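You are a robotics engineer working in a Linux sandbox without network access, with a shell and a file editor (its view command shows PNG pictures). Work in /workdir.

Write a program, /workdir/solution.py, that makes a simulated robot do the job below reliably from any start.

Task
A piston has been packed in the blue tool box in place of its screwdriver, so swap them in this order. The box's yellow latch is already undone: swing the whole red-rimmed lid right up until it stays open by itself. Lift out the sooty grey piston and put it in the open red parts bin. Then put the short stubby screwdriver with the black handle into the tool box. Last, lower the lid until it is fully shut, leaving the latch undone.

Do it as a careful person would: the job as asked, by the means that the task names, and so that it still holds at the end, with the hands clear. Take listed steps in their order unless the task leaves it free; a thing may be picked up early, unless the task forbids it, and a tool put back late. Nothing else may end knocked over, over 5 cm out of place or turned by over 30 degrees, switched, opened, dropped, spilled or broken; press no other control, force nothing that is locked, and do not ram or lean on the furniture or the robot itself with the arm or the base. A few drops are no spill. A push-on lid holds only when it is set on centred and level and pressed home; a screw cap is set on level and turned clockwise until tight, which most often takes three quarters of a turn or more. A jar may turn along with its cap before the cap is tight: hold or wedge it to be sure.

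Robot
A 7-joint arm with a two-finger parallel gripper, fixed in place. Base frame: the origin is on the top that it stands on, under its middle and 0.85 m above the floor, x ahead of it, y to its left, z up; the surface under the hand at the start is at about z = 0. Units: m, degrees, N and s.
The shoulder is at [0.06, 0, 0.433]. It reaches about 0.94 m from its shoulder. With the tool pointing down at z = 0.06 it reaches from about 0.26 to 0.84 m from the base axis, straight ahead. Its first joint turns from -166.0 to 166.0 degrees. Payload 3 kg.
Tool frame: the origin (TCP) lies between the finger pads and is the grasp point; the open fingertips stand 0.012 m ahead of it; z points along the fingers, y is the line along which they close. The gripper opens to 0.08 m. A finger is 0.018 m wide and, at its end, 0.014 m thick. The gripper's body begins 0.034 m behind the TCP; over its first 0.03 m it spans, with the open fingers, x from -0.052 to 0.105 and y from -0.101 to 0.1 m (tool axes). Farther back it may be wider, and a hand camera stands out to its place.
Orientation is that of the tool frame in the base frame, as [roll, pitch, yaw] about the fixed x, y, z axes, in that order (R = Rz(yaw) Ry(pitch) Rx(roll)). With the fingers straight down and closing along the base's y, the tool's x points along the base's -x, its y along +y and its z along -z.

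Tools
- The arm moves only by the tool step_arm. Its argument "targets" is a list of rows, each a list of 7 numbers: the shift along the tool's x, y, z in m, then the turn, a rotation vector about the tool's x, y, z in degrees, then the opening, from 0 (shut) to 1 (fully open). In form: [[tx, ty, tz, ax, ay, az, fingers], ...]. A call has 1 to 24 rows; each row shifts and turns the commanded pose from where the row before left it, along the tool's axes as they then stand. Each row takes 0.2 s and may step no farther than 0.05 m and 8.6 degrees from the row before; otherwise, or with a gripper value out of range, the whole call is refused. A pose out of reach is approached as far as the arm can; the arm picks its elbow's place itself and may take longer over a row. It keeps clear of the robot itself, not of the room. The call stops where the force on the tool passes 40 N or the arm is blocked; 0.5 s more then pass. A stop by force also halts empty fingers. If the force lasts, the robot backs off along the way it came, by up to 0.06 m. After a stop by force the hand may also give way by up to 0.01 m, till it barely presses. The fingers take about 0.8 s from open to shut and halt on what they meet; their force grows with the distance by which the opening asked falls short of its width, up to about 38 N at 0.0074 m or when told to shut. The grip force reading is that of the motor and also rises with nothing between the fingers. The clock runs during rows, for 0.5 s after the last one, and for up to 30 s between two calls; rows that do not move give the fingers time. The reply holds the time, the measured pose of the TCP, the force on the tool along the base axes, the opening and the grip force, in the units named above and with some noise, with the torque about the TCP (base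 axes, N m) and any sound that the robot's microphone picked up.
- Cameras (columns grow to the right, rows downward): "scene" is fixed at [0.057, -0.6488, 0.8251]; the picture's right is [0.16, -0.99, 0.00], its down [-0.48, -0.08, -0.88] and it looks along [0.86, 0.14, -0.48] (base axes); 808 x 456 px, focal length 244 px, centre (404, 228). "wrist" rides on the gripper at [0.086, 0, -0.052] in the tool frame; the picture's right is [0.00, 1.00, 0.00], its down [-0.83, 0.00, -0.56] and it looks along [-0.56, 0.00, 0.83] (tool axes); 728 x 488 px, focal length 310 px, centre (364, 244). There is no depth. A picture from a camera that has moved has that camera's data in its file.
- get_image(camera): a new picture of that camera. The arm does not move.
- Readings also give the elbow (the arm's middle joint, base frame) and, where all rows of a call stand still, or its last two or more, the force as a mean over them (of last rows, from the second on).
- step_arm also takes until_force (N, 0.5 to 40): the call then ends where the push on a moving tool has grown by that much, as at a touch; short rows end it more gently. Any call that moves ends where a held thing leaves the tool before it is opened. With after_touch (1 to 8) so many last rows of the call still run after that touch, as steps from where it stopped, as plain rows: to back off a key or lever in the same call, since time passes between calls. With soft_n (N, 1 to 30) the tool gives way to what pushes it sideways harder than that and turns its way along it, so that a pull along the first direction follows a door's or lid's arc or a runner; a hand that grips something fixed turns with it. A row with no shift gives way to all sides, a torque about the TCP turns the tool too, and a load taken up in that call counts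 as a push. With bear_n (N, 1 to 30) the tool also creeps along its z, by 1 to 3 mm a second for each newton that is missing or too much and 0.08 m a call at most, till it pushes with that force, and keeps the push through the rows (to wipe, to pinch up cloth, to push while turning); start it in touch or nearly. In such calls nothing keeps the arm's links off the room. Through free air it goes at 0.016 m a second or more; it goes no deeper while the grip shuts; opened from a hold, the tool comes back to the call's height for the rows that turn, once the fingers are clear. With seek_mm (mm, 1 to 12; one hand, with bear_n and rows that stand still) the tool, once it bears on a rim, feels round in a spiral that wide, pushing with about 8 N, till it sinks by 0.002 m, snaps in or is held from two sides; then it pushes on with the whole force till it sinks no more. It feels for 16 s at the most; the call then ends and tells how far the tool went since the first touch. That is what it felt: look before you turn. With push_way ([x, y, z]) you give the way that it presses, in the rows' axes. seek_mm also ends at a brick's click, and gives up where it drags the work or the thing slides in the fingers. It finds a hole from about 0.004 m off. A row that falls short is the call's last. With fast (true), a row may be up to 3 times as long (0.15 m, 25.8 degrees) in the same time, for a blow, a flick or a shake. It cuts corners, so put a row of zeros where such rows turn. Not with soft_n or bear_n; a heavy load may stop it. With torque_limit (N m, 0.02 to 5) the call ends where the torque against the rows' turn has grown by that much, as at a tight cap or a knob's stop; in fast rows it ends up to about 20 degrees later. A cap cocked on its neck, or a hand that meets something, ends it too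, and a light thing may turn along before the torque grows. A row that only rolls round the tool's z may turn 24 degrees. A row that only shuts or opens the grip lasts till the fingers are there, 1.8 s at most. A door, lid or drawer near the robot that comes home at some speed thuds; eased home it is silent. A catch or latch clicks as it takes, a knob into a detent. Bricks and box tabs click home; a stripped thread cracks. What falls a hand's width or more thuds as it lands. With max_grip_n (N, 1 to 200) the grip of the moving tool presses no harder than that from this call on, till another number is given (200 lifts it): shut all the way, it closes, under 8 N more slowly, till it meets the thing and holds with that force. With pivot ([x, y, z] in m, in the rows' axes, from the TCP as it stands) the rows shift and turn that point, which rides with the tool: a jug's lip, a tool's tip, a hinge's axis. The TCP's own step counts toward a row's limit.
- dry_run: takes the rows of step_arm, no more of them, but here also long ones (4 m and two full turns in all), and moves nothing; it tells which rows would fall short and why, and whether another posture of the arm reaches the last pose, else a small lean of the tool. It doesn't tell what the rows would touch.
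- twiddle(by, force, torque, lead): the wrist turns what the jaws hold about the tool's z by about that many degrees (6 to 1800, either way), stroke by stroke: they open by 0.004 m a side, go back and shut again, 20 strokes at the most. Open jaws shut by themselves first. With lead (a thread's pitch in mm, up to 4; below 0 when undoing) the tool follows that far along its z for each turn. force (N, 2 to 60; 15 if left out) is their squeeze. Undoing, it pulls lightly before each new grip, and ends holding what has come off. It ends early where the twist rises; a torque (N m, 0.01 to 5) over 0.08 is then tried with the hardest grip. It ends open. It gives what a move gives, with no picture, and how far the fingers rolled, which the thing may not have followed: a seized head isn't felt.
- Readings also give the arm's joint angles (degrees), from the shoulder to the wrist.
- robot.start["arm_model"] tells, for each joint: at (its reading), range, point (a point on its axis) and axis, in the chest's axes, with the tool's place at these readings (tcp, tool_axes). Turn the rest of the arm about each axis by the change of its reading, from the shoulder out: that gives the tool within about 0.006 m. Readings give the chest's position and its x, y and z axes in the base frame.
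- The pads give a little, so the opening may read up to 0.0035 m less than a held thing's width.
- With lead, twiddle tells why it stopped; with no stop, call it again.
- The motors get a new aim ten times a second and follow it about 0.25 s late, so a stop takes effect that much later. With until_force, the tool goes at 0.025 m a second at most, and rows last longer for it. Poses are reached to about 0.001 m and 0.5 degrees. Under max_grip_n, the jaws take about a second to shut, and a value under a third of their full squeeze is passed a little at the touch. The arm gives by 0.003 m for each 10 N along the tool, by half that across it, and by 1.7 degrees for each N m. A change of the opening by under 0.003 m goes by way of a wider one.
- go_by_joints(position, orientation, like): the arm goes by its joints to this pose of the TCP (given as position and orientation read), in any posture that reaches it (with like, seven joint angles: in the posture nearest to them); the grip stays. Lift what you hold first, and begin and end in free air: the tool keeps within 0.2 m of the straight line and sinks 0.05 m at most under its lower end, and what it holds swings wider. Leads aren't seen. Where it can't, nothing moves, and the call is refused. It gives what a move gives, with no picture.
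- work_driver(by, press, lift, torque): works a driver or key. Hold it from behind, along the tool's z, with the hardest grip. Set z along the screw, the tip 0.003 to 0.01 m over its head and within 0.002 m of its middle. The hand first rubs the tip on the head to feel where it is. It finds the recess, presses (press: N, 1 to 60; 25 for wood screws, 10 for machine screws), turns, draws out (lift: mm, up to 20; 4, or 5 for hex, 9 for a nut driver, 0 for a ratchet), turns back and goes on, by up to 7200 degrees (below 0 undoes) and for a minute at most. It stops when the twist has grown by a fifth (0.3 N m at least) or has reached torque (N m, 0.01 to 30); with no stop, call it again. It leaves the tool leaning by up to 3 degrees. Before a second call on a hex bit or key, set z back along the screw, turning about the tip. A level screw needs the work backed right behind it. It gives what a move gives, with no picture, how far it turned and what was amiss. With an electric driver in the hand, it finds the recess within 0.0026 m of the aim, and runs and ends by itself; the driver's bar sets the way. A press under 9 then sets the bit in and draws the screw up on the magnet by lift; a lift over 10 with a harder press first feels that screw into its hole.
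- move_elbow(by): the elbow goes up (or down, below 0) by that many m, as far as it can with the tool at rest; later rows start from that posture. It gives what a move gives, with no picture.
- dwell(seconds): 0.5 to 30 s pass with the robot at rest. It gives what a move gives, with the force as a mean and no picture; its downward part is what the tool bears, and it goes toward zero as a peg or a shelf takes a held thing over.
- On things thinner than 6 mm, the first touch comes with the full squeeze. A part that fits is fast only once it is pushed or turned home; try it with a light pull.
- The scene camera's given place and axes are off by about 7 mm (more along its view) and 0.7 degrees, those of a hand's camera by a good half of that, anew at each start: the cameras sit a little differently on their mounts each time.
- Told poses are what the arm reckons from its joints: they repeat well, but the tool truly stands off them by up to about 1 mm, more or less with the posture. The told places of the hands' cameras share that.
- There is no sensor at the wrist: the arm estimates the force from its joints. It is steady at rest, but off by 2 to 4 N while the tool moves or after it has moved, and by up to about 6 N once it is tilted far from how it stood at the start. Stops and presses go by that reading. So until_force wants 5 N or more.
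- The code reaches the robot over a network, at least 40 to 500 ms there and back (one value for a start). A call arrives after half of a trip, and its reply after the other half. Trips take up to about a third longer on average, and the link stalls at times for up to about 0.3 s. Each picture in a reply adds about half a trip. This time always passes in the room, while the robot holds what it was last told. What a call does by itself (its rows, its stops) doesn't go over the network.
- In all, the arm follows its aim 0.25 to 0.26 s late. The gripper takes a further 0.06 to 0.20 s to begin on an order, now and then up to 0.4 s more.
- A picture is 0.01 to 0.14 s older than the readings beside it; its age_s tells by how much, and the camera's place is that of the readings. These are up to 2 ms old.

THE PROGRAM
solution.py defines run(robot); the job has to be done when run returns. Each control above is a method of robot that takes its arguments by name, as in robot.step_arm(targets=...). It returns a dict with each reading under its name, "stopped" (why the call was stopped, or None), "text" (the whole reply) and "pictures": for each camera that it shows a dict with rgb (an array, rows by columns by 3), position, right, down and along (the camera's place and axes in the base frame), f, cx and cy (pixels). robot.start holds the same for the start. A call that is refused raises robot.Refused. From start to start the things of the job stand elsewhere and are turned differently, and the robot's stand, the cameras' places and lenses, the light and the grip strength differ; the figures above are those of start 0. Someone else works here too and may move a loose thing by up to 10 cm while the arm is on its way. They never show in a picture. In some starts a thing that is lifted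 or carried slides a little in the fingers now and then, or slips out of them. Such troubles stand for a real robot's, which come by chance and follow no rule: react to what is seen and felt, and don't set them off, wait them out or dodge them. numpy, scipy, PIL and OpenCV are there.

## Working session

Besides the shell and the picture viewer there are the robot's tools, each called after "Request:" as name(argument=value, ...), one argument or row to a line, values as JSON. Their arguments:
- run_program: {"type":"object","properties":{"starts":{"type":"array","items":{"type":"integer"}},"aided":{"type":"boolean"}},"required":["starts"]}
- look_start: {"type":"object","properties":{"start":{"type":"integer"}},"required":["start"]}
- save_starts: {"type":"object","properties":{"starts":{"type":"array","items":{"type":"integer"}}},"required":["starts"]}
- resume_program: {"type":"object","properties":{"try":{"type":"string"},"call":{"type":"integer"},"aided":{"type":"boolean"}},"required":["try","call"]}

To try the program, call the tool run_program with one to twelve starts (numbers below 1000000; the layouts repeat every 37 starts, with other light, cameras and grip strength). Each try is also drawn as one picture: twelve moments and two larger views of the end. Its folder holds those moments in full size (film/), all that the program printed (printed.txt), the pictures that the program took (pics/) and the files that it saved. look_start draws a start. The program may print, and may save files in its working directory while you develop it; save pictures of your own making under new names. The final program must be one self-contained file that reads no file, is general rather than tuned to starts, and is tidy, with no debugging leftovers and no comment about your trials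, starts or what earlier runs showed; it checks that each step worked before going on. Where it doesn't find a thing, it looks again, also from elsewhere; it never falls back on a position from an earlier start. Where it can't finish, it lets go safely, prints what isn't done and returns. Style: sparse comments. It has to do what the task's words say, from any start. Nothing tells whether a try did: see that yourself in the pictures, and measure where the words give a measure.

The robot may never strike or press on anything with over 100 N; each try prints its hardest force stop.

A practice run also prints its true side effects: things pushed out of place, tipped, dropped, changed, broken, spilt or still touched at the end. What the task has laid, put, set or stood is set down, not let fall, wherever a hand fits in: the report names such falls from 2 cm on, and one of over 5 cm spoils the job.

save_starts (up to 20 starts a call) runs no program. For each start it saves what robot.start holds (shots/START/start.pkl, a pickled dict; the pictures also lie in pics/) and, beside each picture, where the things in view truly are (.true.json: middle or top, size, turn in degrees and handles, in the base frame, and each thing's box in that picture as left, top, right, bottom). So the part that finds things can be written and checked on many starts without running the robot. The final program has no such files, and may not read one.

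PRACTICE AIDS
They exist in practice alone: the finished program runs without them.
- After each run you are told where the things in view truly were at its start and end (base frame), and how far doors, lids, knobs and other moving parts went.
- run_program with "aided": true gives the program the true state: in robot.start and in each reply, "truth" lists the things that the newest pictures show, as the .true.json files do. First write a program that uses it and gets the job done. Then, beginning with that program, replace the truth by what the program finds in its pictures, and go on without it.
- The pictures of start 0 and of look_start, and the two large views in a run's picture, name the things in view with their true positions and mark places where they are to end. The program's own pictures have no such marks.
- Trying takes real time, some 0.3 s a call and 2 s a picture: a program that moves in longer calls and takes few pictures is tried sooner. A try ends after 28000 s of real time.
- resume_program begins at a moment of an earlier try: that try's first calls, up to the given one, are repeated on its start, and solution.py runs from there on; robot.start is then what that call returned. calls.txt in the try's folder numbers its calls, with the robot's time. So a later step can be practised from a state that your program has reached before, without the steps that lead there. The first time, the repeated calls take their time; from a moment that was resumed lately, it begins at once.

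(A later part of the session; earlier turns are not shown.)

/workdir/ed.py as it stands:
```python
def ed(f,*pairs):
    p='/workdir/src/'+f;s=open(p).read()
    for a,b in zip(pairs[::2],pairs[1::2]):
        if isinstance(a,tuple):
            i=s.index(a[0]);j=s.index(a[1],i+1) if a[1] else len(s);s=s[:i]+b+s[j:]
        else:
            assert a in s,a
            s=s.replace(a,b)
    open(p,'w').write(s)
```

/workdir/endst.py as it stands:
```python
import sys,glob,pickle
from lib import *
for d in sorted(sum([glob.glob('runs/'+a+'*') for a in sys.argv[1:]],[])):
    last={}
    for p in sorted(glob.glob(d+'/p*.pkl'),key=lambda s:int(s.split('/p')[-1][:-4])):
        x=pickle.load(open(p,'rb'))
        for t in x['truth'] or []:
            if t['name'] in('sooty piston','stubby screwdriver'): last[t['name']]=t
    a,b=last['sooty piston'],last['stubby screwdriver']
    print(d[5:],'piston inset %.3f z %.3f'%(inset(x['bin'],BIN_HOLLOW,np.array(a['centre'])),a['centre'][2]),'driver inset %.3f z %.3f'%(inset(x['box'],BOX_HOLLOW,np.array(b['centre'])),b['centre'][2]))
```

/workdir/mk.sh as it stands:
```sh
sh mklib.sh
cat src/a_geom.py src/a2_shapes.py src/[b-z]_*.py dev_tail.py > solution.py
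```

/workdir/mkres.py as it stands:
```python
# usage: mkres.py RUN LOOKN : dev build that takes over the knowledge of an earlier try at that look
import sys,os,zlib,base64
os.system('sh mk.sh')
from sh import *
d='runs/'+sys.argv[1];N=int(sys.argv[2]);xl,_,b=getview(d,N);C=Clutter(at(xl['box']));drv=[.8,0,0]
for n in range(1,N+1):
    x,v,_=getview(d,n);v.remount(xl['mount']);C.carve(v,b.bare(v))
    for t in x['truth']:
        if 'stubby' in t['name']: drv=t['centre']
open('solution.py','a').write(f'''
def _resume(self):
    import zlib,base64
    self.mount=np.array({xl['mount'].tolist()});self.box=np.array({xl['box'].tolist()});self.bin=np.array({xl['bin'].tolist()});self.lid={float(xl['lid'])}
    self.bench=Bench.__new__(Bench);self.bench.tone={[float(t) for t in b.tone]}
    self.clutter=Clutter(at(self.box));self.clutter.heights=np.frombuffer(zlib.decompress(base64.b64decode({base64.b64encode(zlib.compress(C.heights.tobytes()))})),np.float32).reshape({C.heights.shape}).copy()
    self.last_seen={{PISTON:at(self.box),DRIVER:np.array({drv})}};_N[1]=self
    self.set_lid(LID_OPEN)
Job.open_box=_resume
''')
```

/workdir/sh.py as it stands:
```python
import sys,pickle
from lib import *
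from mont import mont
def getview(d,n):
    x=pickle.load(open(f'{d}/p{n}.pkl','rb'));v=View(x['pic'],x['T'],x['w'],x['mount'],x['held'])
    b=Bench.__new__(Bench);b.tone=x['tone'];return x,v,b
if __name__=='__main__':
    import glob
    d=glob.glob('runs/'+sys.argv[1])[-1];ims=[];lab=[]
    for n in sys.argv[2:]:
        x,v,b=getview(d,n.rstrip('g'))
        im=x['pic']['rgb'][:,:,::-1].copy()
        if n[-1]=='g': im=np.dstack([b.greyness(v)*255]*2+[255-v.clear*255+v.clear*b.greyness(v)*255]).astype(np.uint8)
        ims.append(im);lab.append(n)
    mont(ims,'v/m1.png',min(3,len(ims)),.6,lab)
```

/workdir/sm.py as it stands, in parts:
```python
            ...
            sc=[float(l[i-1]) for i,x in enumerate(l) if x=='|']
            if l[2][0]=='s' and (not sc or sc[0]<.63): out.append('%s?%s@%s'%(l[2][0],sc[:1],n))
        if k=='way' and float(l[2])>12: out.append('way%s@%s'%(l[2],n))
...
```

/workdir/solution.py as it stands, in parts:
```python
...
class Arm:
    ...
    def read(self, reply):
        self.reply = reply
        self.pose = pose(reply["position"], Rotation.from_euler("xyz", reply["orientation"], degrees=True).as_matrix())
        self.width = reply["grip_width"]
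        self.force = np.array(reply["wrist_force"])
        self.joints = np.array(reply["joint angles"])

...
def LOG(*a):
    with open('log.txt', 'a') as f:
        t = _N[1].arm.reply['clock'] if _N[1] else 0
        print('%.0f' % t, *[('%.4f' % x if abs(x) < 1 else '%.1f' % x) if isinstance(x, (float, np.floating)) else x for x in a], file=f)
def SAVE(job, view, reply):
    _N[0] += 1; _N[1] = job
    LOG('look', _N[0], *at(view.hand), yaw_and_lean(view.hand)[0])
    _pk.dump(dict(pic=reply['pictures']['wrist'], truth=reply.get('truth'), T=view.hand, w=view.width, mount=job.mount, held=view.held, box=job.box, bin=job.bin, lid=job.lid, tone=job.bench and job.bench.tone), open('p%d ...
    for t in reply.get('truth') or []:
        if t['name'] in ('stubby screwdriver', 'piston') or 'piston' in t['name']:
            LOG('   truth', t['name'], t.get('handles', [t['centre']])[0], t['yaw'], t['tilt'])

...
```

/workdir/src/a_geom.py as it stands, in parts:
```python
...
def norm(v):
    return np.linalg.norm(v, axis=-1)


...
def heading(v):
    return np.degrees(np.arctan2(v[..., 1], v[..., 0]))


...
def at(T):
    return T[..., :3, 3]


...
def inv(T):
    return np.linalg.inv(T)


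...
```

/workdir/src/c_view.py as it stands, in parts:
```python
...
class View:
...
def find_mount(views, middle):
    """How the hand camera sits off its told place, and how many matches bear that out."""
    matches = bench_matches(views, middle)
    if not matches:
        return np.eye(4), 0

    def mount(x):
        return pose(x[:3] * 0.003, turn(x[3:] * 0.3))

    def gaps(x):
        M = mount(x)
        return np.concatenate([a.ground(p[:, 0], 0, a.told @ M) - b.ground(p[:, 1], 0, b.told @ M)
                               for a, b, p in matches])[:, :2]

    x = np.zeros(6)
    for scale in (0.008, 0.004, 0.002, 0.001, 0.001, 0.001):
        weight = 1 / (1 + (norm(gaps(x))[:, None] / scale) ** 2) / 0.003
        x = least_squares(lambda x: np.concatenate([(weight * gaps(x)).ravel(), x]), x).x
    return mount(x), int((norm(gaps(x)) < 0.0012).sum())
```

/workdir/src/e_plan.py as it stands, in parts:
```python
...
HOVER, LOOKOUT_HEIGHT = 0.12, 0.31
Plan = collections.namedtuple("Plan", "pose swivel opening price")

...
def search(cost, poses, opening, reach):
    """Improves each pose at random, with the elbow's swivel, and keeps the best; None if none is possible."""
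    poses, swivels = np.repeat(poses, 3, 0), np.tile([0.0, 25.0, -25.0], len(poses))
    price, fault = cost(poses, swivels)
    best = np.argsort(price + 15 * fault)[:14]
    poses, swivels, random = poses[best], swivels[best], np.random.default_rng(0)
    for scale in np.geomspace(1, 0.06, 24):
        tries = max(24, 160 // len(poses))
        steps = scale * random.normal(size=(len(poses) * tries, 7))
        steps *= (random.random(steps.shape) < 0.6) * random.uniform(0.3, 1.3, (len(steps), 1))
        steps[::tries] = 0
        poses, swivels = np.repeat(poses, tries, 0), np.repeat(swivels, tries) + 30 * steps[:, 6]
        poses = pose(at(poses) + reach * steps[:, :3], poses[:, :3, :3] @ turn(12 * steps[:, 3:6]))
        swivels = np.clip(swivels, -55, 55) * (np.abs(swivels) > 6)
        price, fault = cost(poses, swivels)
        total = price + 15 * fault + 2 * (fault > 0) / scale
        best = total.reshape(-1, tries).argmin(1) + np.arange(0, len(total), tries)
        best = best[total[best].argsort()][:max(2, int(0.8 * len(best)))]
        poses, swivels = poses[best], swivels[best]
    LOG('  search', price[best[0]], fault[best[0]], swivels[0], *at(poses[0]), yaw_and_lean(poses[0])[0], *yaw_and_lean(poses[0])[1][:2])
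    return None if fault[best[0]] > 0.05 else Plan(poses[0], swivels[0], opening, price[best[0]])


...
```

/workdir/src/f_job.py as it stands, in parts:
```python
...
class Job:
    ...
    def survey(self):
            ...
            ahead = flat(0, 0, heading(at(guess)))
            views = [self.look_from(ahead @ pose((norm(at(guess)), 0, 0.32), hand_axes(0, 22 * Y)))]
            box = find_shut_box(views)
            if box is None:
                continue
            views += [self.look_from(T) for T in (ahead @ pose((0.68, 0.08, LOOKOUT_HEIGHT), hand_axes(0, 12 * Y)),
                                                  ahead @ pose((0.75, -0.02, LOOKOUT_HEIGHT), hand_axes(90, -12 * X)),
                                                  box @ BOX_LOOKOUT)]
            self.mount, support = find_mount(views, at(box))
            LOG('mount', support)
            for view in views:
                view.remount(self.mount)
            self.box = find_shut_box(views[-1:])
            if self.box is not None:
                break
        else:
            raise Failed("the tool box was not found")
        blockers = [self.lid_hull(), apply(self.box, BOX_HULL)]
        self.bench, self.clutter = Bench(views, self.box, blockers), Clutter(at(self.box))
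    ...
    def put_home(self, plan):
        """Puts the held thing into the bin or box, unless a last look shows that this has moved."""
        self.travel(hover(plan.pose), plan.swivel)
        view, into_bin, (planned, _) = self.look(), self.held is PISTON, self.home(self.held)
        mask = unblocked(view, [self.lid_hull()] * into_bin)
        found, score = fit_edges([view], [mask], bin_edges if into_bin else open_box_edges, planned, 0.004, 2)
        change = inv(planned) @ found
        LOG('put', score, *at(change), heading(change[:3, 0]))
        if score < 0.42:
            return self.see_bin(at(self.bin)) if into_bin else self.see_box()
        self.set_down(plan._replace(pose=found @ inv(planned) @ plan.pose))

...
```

```bash
cd /workdir && sed -i "s/if l\[2\]\[0\]=='s' and (not sc/if 0 and (not sc/" sm.py && python sm.py 023; python endst.py 023; for s in 51 67; do echo; grep -n "RAKE\|lowered\|search\|pick\|gripped\|STOP\|stopped\|^position\|wrist_force" runs/023_start$s/log.txt | cut -c1-140 | tail -42; done
```

```text
023_start51 pick-p@11[3.1 -0.1 0] w39.5 put.79(-2 -1 0.3) FEEL 0.0071 -0.0065 pick-s@14(moved 5 12°)[3.5 -1.7 -12] RAKE 2.1 -0.0692 -0.0577 pick-s@17[3.2 0.2 4] w35.0 put.74(0 -2 0.1) 
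023_start67 pick-p@11[-1.6 0.3 0] w39.2 put.73(-2 -0 -0.1) pick-s@14[-0.5 1.4 -1] RAKE 12.6 -0.0785 0.0785 pick-s@16[0.5 1.9 -5] RAKE 6.6 -0.0685 0.0685 way13.0@16 pick-s@19[-0.2 1.4 2] w33.8 put.83(-0 2 0.1) STOP@294:clock: 294.4 short(0 1 2 F-0 0 1) 
023_start51 piston inset 0.036 z 0.028 driver inset 0.057 z 0.020
023_start67 piston inset 0.028 z 0.028 driver inset 0.060 z 0.013

30:26   search 17.3 0.1578 26.4 0.8826 0.0171 0.0234 -114.1 22.7 -21.6
31:26   search 18.5 0.3977 28.1 0.8817 0.0159 0.0229 -117.8 24.9 -21.9
32:26   search 7.8 0.7514 24.6 0.8920 -0.0324 0.0230 -81.2 4.0 -25.3
33:26   search 16.3 0.3756 0.0000 0.8812 0.0145 0.0238 -53.4 -3.4 -18.0
34:26   search 16.4 0.8237 -0.0000 0.8743 0.0124 0.0232 -59.3 -7.8 -15.3
35:26   search 7.3 0.9479 0.0000 0.8882 -0.0322 0.0219 -86.4 1.4 -22.3
55:68   search 1.7 0.0000 -24.2 0.8445 0.2051 0.0440 114.9 -11.3 -16.2
56:68   search 1.6 0.0000 0.0000 0.8138 0.2644 0.0461 -64.4 11.4 -4.3
57:68   search 1.9 0.0000 -13.2 0.8207 0.2661 0.0476 -63.3 15.9 -6.6
58:68   search 0.1806 0.0000 9.9 0.5539 -0.0060 0.0365 87.7 -0.2074 0.5786
67:90 pick piston 0.0002 -0.0001 0.0000 0.0000 0.5541 -0.0061 0.0275 15.3
68:100 lowered 0.0003 -0.0003 -0.0003 1.5 1.0 0.0000
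69:102 gripped 0.0395 -0.0003 0.0000 0.0089 0.0087 0.0000 -1.0000 1.7 0.9000 -0.2000
70:104   search 1.7 0.0000 -24.2 0.8445 0.2051 0.0440 114.9 -11.3 -16.2
71:104   search 1.7 0.0000 0.0000 0.8141 0.2636 0.0467 -64.1 10.9 -4.4
72:104   search 3.0 0.0000 0.0000 0.8373 0.2669 0.0482 -69.9 12.9 -12.2
81:135 lowered -0.0002 0.0005 0.0002 2.5 1.8 -0.7000
89:144   search 17.3 0.1578 26.4 0.8826 0.0171 0.0234 -114.1 22.7 -21.6
90:144   search 18.5 0.3977 28.1 0.8817 0.0159 0.0229 -117.8 24.9 -21.9
91:144   search 9.6 0.6025 24.2 0.8937 -0.0339 0.0234 -81.1 4.4 -26.4
92:144   search 2.1 0.0000 23.5 0.9024 -0.0137 0.0540 -1.6 -16.0 -35.0
101:166 pick screwdriver -0.0046 -0.0015 0.0000 11.7 0.8865 0.0113 0.0165 -95.3
102:175 lowered -0.0001 -0.0003 -0.0010 1.2 0.8000 -1.0
103:175 RAKE 2.1 -0.0692 -0.0577
119:200   search 0.0004 0.0000 0.0000 0.8274 -0.0544 0.0165 11.5 -0.9900 -0.4102
126:209 pick screwdriver -0.0002 -0.0004 0.0000 0.0000 0.8272 -0.0548 0.0165 11.5
127:219 lowered -0.0008 -0.0007 0.0004 1.5 -0.6000 -1.0
128:221 gripped 0.0350 -0.0010 0.0000 0.0002 -1.0000 -0.0000 -0.0018 1.4 -0.1000 -0.6000
129:223   search 0.1237 0.0000 0.0000 0.5519 -0.0208 0.0218 86.2 -8.9 0.7892
134:239 lowered 0.0004 -0.0005 0.0021 2.8 0.9000 2.4

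34:46   search 28.7 3.3 33.2 0.5744 -0.6804 0.0219 172.8 -14.2 -44.1
35:46   search 28.4 3.3 31.7 0.5728 -0.6709 0.0229 -7.8 -12.8 -36.5
36:46   search 19.7 8.4 27.5 0.6288 -0.6611 0.0244 5.4 -18.0 -38.1
37:46   search 20.8 5.7 -16.3 0.5778 -0.6807 0.0218 -7.9 -11.7 -27.5
38:46   search 19.9 5.6 -28.3 0.5772 -0.6772 0.0205 -6.7 -8.6 -32.3
39:46   search 14.6 9.5 0.0000 0.6259 -0.6660 0.0246 -148.3 -24.5 -17.0
60:92   search 1.1 0.0000 -16.5 0.7418 -0.3731 0.0426 -141.8 11.5 -12.0
61:92   search 0.7865 0.0000 -0.0000 0.6804 -0.3972 0.0419 31.5 -7.0 16.6
62:92   search 0.1813 0.0000 10.3 0.3819 -0.3918 0.0366 36.5 -0.3278 -0.1204
70:112 pick piston -0.0005 0.0001 0.0000 0.0000 0.3814 -0.3917 0.0275 15.3
71:123 lowered 0.0006 0.0004 0.0009 -1.4 -3.2 -0.8000
72:124 gripped 0.0392 0.0002 -0.0000 0.0100 0.0052 0.0000 -1.0000 -1.8 -1.5 -1.3
73:126   search 1.1 0.0000 -16.8 0.7448 -0.3813 0.0431 -149.2 8.8 -13.2
74:126   search 0.6908 0.0000 -0.0000 0.6799 -0.3963 0.0419 31.0 -6.9 16.9
81:154 lowered -0.0001 0.0003 0.0006 -1.8 -1.0 -0.2000
87:162   search 28.5 3.2 35.0 0.5750 -0.6798 0.0210 172.4 -13.6 -45.9
88:162   search 32.5 3.0 34.8 0.5705 -0.6695 0.0236 -7.5 -13.4 -36.7
89:162   search 19.3 8.4 28.5 0.6290 -0.6612 0.0243 5.2 -17.7 -38.1
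90:162   search 12.6 0.0000 -8.1 0.5521 -0.6924 0.0407 79.6 -30.2 -13.6
97:180 pick screwdriver -0.0012 -0.0010 0.0000 0.0000 0.5855 -0.6856 0.0165 22.1
98:190 lowered 0.0002 0.0003 -0.0003 -0.6000 -1.5 -0.5000
99:190 RAKE 12.6 -0.0785 0.0785
107:205   search 27.1 0.2120 30.6 0.5702 -0.6682 0.0214 169.4 -14.8 -40.2
108:205   search 22.0 0.5451 31.8 0.5708 -0.6637 0.0212 -11.4 -13.0 -35.4
109:205   search 20.4 6.2 29.8 0.6236 -0.6506 0.0246 8.8 -16.2 -39.2
110:205   search 6.6 0.0000 0.0000 0.5537 -0.6859 0.0354 78.6 -27.8 -13.8
116:219 pick screwdriver -0.0005 0.0002 0.0000 1.2 0.5815 -0.6731 0.0165 17.9
117:230 lowered 0.0005 0.0008 -0.0001 -2.0 -1.2 0.0000
118:230 RAKE 6.6 -0.0685 0.0685
130:248   search 4.5 0.0000 11.3 0.5695 -0.6234 0.0229 23.0 -4.6 -13.5
131:248   search 4.7 0.0000 0.0000 0.5648 -0.6152 0.0216 23.2 -1.5 -11.9
138:259 pick screwdriver -0.0010 0.0002 0.0000 0.6000 0.5698 -0.6246 0.0165 30.0
139:269 lowered -0.0009 0.0009 -0.0001 -1.0 -0.8000 -1.2
140:272 gripped 0.0338 0.0001 -0.0000 0.0073 -0.9865 0.0000 0.1636 -0.6000 1.0 -0.8000
141:274   search 0.2696 0.0000 9.5 0.3700 -0.3993 0.0281 45.1 1.8 1.2
148:294 STOP clock: 294.4
149:position: [0.3713, -0.3974, 0.0304]
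151:wrist_force: [-2.6, -1.0, -0.2]
160:stopped in row 9: the force on the tool changed by as much as was asked; the commanded pose now lies on the row's line, as far along as 
161:296 lowered 0.0004 0.0006 0.0025 -0.4000 0.4000 1.0
```

```bash
cd /workdir && grep "truth stubby" runs/023_start67/log.txt | tail -3; cat endst.py; python mkres.py 019_start32 12
```

```text
286    truth stubby screwdriver [0.371, -0.399, 0.159] 49.0 154
308    truth stubby screwdriver [0.368, -0.395, 0.02] 45.0 166
311    truth stubby screwdriver [0.368, -0.395, 0.02] 45.0 166
import sys,glob,pickle
from lib import *
for d in sorted(sum([glob.glob('runs/'+a+'*') for a in sys.argv[1:]],[])):
    last={}
    for p in sorted(glob.glob(d+'/p*.pkl'),key=lambda s:int(s.split('/p')[-1][:-4])):
        x=pickle.load(open(p,'rb'))
        for t in x['truth'] or []:
            if t['name'] in('sooty piston','stubby screwdriver'): last[t['name']]=t
    a,b=last['sooty piston'],last['stubby screwdriver']
    print(d[5:],'piston inset %.3f z %.3f'%(inset(x['bin'],BIN_HOLLOW,np.array(a['centre'])),a['centre'][2]),'driver inset %.3f z %.3f'%(inset(x['box'],BOX_HOLLOW,np.array(b['centre'])),b['centre'][2]))
```

Request:
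resume_program(
  try="019_start32",
  call=52,
  aided=true,
)

```text
start 32: the program ran to its end; ended at 436 s after 106 calls; force stops 0; side effects: none; picture: runs/024_start32/film.png
truly, at the start (base frame, m): tool box lid middle [0.45, 0.004, 0.096], turned to -0.0 degrees (shut 0.0, open 100.0); stubby screwdriver middle [0.837, 0.111, 0.017], turned -116.0 degrees; lid middle [0.49, 0.51, 0.216], turned 10.0 degrees; measuring jug middle [0.37, 0.3, 0.073], turned 20.0 degrees; bottom right small-parts cabinet drawer middle [0.096, 0.545, 0.449], slid to 0.0 (shut 0.0, open 0.125); degreaser bottle middle [0.17, 0.3, 0.112], turned 20.0 degrees; third right small-parts cabinet drawer middle [0.096, 0.545, 0.522], slid to 0.0 (shut 0.0, open 0.125); new air filter middle [0.35, 0.15, 0.027], turned 4.0 degrees; second right small-parts cabinet drawer middle [0.096, 0.545, 0.595], slid to 0.0 (shut 0.0, open 0.125); clear organiser cover middle [0.451, 0.004, 0.118], turned to -0.0 degrees (shut 0.0, open 85.0); motor oil bottle middle [0.49, 0.51, 0.112], turned 10.0 degrees; kitchen scale tare button middle [0.305, 0.404, 0.019], slid to -0.0 (shut 0.0, open 0.002); new spark plug middle [0.18, 0.16, 0.044], turned 0.0 degrees; open grease tin middle [0.49, 0.16, 0.018], turned 0.0 degrees
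truly, at the end (base frame, m): tool box lid middle [0.448, 0.003, 0.096], turned to -0.0 degrees (shut 0.0, open 100.0); sooty piston middle [0.576, 0.251, 0.028], turned -86.0 degrees; parts bin top [0.62, 0.27, 0.004], turned 0.0 degrees; clear organiser cover middle [0.449, 0.003, 0.118], turned to -0.0 degrees (shut 0.0, open 85.0); left red clip middle [0.471, -0.067, 0.104], turned to 0.0 degrees (shut 0.0, open 80.0); yellow latch middle [0.426, -0.093, 0.102], turned to 79.3 degrees (shut 0.0, open 80.0); right red clip middle [0.521, -0.067, 0.104], turned to 0.0 degrees (shut 0.0, open 80.0); blue tool box middle [0.448, -0.001, 0.044], turned -1.0 degrees; new air filter middle [0.35, 0.15, 0.027], turned 4.0 degrees; open grease tin middle [0.49, 0.16, 0.018], turned 0.0 degrees; measuring jug middle [0.37, 0.3, 0.073], turned 20.0 degrees; new spark plug middle [0.18, 0.16, 0.044], turned 0.0 degrees; parts bin middle [0.62, 0.27, 0.063], turned 0.0 degrees; spark plug stand middle [0.18, 0.16, 0.011], turned 0.0 degrees
truly, parts that move: tool box lid turns from 0 (shut) to 100 (open) degrees: -0 at the start, -0 to 100 on the way, -0 at the end; bottom right small-parts cabinet drawer slides from 0 (shut) to 125 (open) mm: 0 at the start, 0 to 0 on the way, 0 at the end; third right small-parts cabinet drawer slides from 0 (shut) to 125 (open) mm: 0 at the start, 0 to 0 on the way, 0 at the end; second right small-parts cabinet drawer slides from 0 (shut) to 125 (open) mm: 0 at the start, 0 to 0 on the way, 0 at the end; clear organiser cover turns from 0 (shut) to 85 (open) degrees: -0 at the start, -0 to 0.4 on the way, -0 at the end; kitchen scale tare button slides from 0 (shut) to 2 (open) mm: -0 at the start, -0 to -0 on the way, -0 at the end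; yellow latch turns from 0 (shut) to 80 (open) degrees: 80 at the start, 78.8 to 80 on the way, 79.3 at the end; left red clip turns from 0 (shut) to 80 (open) degrees: -0 at the start, -0 to -0 on the way, 0 at the end
```

```bash
cd /workdir && sh mk.sh; python sm.py 024; python endst.py 024; grep -n "RAKE\|lowered\|search\|pick\|gripped\|truth sooty\|^position\|wrist_force\| box " runs/024_start32/log.txt | cut -c1-140 | head -60
```

```text
024_start32 pick-p@4[-2.2 -1.6 0] STOP@186:clock: 185.5 short(-6 3 16 F0 -1 0) SETBACK:the hand met something pick-p@7[-1.4 -1.9 0] RAKE 14.7 -0.0920 -0.0000 STOP@239:clock: 238.6 pick-p@10[-1.7 -3.2 0] w39.4 put.83(0 -1 0.1) pick-s@14[-0.3 -2.4 -0] w35.4 put.63(-3 1 -0.9) STOP@383:clock: 383.4 
024_start32 piston inset 0.027 z 0.028 driver inset 0.061 z 0.021
3:142    truth sooty piston [0.534, -0.003, 0.028] -7.0 0
7:142 box 0.4476 -0.0025 0.0000 -0.7733 100.0
10:146    truth sooty piston [0.534, -0.003, 0.028] -7.0 0
16:150    truth sooty piston [0.534, -0.003, 0.028] -7.0 0
20:150   search 0.7111 0.0000 0.0000 0.5859 0.2518 0.0414 -0.0629 -4.1 19.3
21:150   search 19.1 2.4 27.2 0.5289 -0.0121 0.0468 -39.2 12.3 -3.0
22:150   search 16.4 1.9 0.0000 0.5337 -0.0123 0.0480 -0.7181 18.9 -0.3749
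23:150   search 14.3 0.0000 13.4 0.5790 -0.0154 0.0716 75.4 -14.0 -25.1
30:176    truth sooty piston [0.534, -0.003, 0.028] -7.0 0
34:176 pick piston -0.0015 0.0010 0.0000 0.0000 0.5318 -0.0046 0.0275 5.7
36:position: [0.571, -0.0112, 0.0871]
38:wrist_force: [0.0, -0.8, 0.2]
48:186 lowered -0.0065 0.0032 0.0155 0.0000 -0.8000 0.2000
54:199    truth sooty piston [0.533, -0.003, 0.028] -7.0 0
58:199 box 0.4474 -0.0025 0.0000 -0.7733 100.0
61:202    truth sooty piston [0.533, -0.003, 0.028] -7.0 0
65:202   search 0.7111 0.0000 0.0000 0.5859 0.2518 0.0414 -0.0629 -4.1 19.3
66:202   search 13.6 2.5 29.5 0.5313 -0.0056 0.0470 -39.8 11.2 -1.4
67:202   search 16.8 1.9 0.0000 0.5316 -0.0125 0.0484 -0.7624 19.0 -0.2503
68:202   search 14.7 0.0000 11.8 0.5929 -0.0054 0.0683 89.4 0.4271 -1.5
73:225    truth sooty piston [0.533, -0.003, 0.028] -7.0 0
77:225 pick piston -0.0005 0.0005 0.0000 0.0000 0.5316 -0.0049 0.0275 -4.8
78:236 lowered -0.0005 0.0007 -0.0001 -1.4 0.3000 -0.6000
79:236 RAKE 14.7 -0.0920 -0.0000
81:position: [0.592, -0.0046, 0.0636]
83:wrist_force: [-0.4, -0.5, 2.3]
97:256    truth sooty piston [0.469, -0.002, 0.028] -7.0 0
103:260    truth sooty piston [0.469, -0.002, 0.028] -7.0 0
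107:260   search 0.7111 0.0000 0.0000 0.5859 0.2518 0.0414 -0.0629 -4.1 19.3
108:260   search 2.4 0.0000 0.0000 0.4664 -0.0047 0.0376 80.8 13.0 -14.0
109:260   search 1.5 0.0000 11.4 0.4575 -0.0050 0.0371 90.1 -5.8 -6.6
114:280    truth sooty piston [0.469, -0.002, 0.028] -7.0 0
118:280 pick piston -0.0002 -0.0002 0.0000 0.0000 0.4673 -0.0052 0.0275 3.3
119:291 lowered -0.0007 0.0001 -0.0001 1.6 1.4 -0.7000
120:293 gripped 0.0394 0.0032 -0.0000 0.0115 -0.2641 -0.0000 -0.9645 0.5000 2.0 1.0
121:296   search 0.8359 0.0000 0.0000 0.5926 0.2508 0.0448 -0.2136 0.1081 14.5
125:310    truth sooty piston [0.595, 0.251, 0.174] -86.0 30
128:320 lowered 0.0001 0.0004 0.0007 -1.5 0.3000 -1.1
131:330    truth sooty piston [0.576, 0.251, 0.028] -86.0 0
138:338    truth sooty piston [0.576, 0.251, 0.028] -86.0 0
142:338   search 1.8 0.0000 0.0000 0.8477 0.1294 0.0188 -116.1 13.8 -8.9
145:346    truth sooty piston [0.576, 0.251, 0.028] -86.0 0
149:346 pick screwdriver -0.0008 0.0020 0.0000 2.1 0.8477 0.1316 0.0165 -116.4
150:357 lowered -0.0003 -0.0005 -0.0005 0.1000 -0.1000 -0.4000
151:360 gripped 0.0354 0.0007 0.0000 0.0020 -0.9598 0.0000 -0.2808 0.8000 0.2000 -0.4000
152:362   search 0.1950 0.0000 0.0000 0.4439 -0.0237 0.0228 87.4 -13.3 2.5
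155:374    truth sooty piston [0.576, 0.251, 0.028] -86.0 0
159:position: [0.4415, -0.0231, 0.0226]
161:wrist_force: [-0.3, 1.1, 0.0]
171:385 lowered 0.0005 -0.0005 -0.0002 -0.5000 0.6000 -0.2000
175:399    truth sooty piston [0.576, 0.251, 0.028] -86.0 0
181:402    truth sooty piston [0.576, 0.251, 0.028] -86.0 0
185:402 box 0.4477 -0.0021 0.0000 -0.8267 100.0
191:435    truth sooty piston [0.576, 0.251, 0.028] -86.0 0
194:435 box 0.4467 -0.0025 0.0000 -0.8400 0.0000
```

```bash
cd /workdir && cat > /tmp/e.py <<'EOF'
from ed import ed
ed('e_plan.py', "    poses, swivels, random = poses[best], swivels[best], np.random.default_rng(0)\n", "    poses, swivels = poses[best], swivels[best]\n",
"scale * random.normal", "scale * RANDOM.normal", "(random.random(steps.shape) < 0.6) * random.uniform", "(RANDOM.random(steps.shape) < 0.6) * RANDOM.uniform",
'''Plan = collections''', '''RANDOM = np.random.default_rng(0)
Plan = collections''')
ed('c_view.py', '"""How the hand camera sits off its told place, and how many matches bear that out."""', '"""How the hand camera sits off its told place."""',
"        return np.eye(4), 0\n", "        return np.eye(4)\n", "    return mount(x), int((norm(gaps(x)) < 0.0012).sum())\n", "    LOG('mount', int((norm(gaps(x)) < 0.0012).sum()))\n    return mount(x)\n")
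ed('f_job.py', "            self.mount, support = find_mount(views, at(box))\n            LOG('mount', support)\n", "            self.mount = find_mount(views, at(box))\n",
"        change = inv(planned) @ found\n        LOG('put', score, *at(change), heading(change[:3, 0]))\n", "        LOG('put', score, *at(inv(planned) @ found), heading((inv(planned) @ found)[:3, 0]))\n")
EOF
PYTHONPATH=. python /tmp/e.py && cat > mkfinal.py <<'EOF'
import glob,re,ast,sys
parts=['src/a_geom.py','src/a2_shapes.py']+sorted(glob.glob('src/[b-z]_*.py'))
s=''.join(open(p).read() for p in parts)
s=re.sub(r'^ *(LOG|SAVE)\(.*\n','',s,flags=re.M).rstrip()+'\n'
s=re.sub(r'\n{4,}','\n\n\n',s)
t=ast.parse(s)
for f in ast.walk(t):
    if isinstance(f,ast.FunctionDef):
        st={n.id for n in ast.walk(f) if isinstance(n,ast.Name) and isinstance(n.ctx,ast.Store)}|{a.arg for a in f.args.args}
        ld={n.id for n in ast.walk(f) if isinstance(n,ast.Name) and isinstance(n.ctx,ast.Load)}
        if st-ld-{'_','self'}: print('unused in',f.name,st-ld-{'_','self'})
for name in set(re.findall(r'^ *(?:def|class) (\w+)',s,flags=re.M))|set(re.findall(r'\b[A-Z][A-Z_]+\b',s))|set(re.findall(r'self\.(\w+)',s)):
    if len(re.findall(r'\b'+name+r'\b',s))<2: print('once:',name)
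print('lines',s.count('\n'),'longest',max(map(len,s.split('\n'))))
open(sys.argv[1] if sys.argv[1:] else 'solution.py','w').write(s)
EOF
python mkfinal.py /tmp/final.py; sh mk.sh
```

```text
once: INTER_LINEAR
once: MORPH_ELLIPSE
once: LATCH_SLAB
once: BORDER_REPLICATE
once: CC_STAT_AREA
once: TM_CCOEFF_NORMED
once: BIN_HULL
lines 1525 longest 129
```

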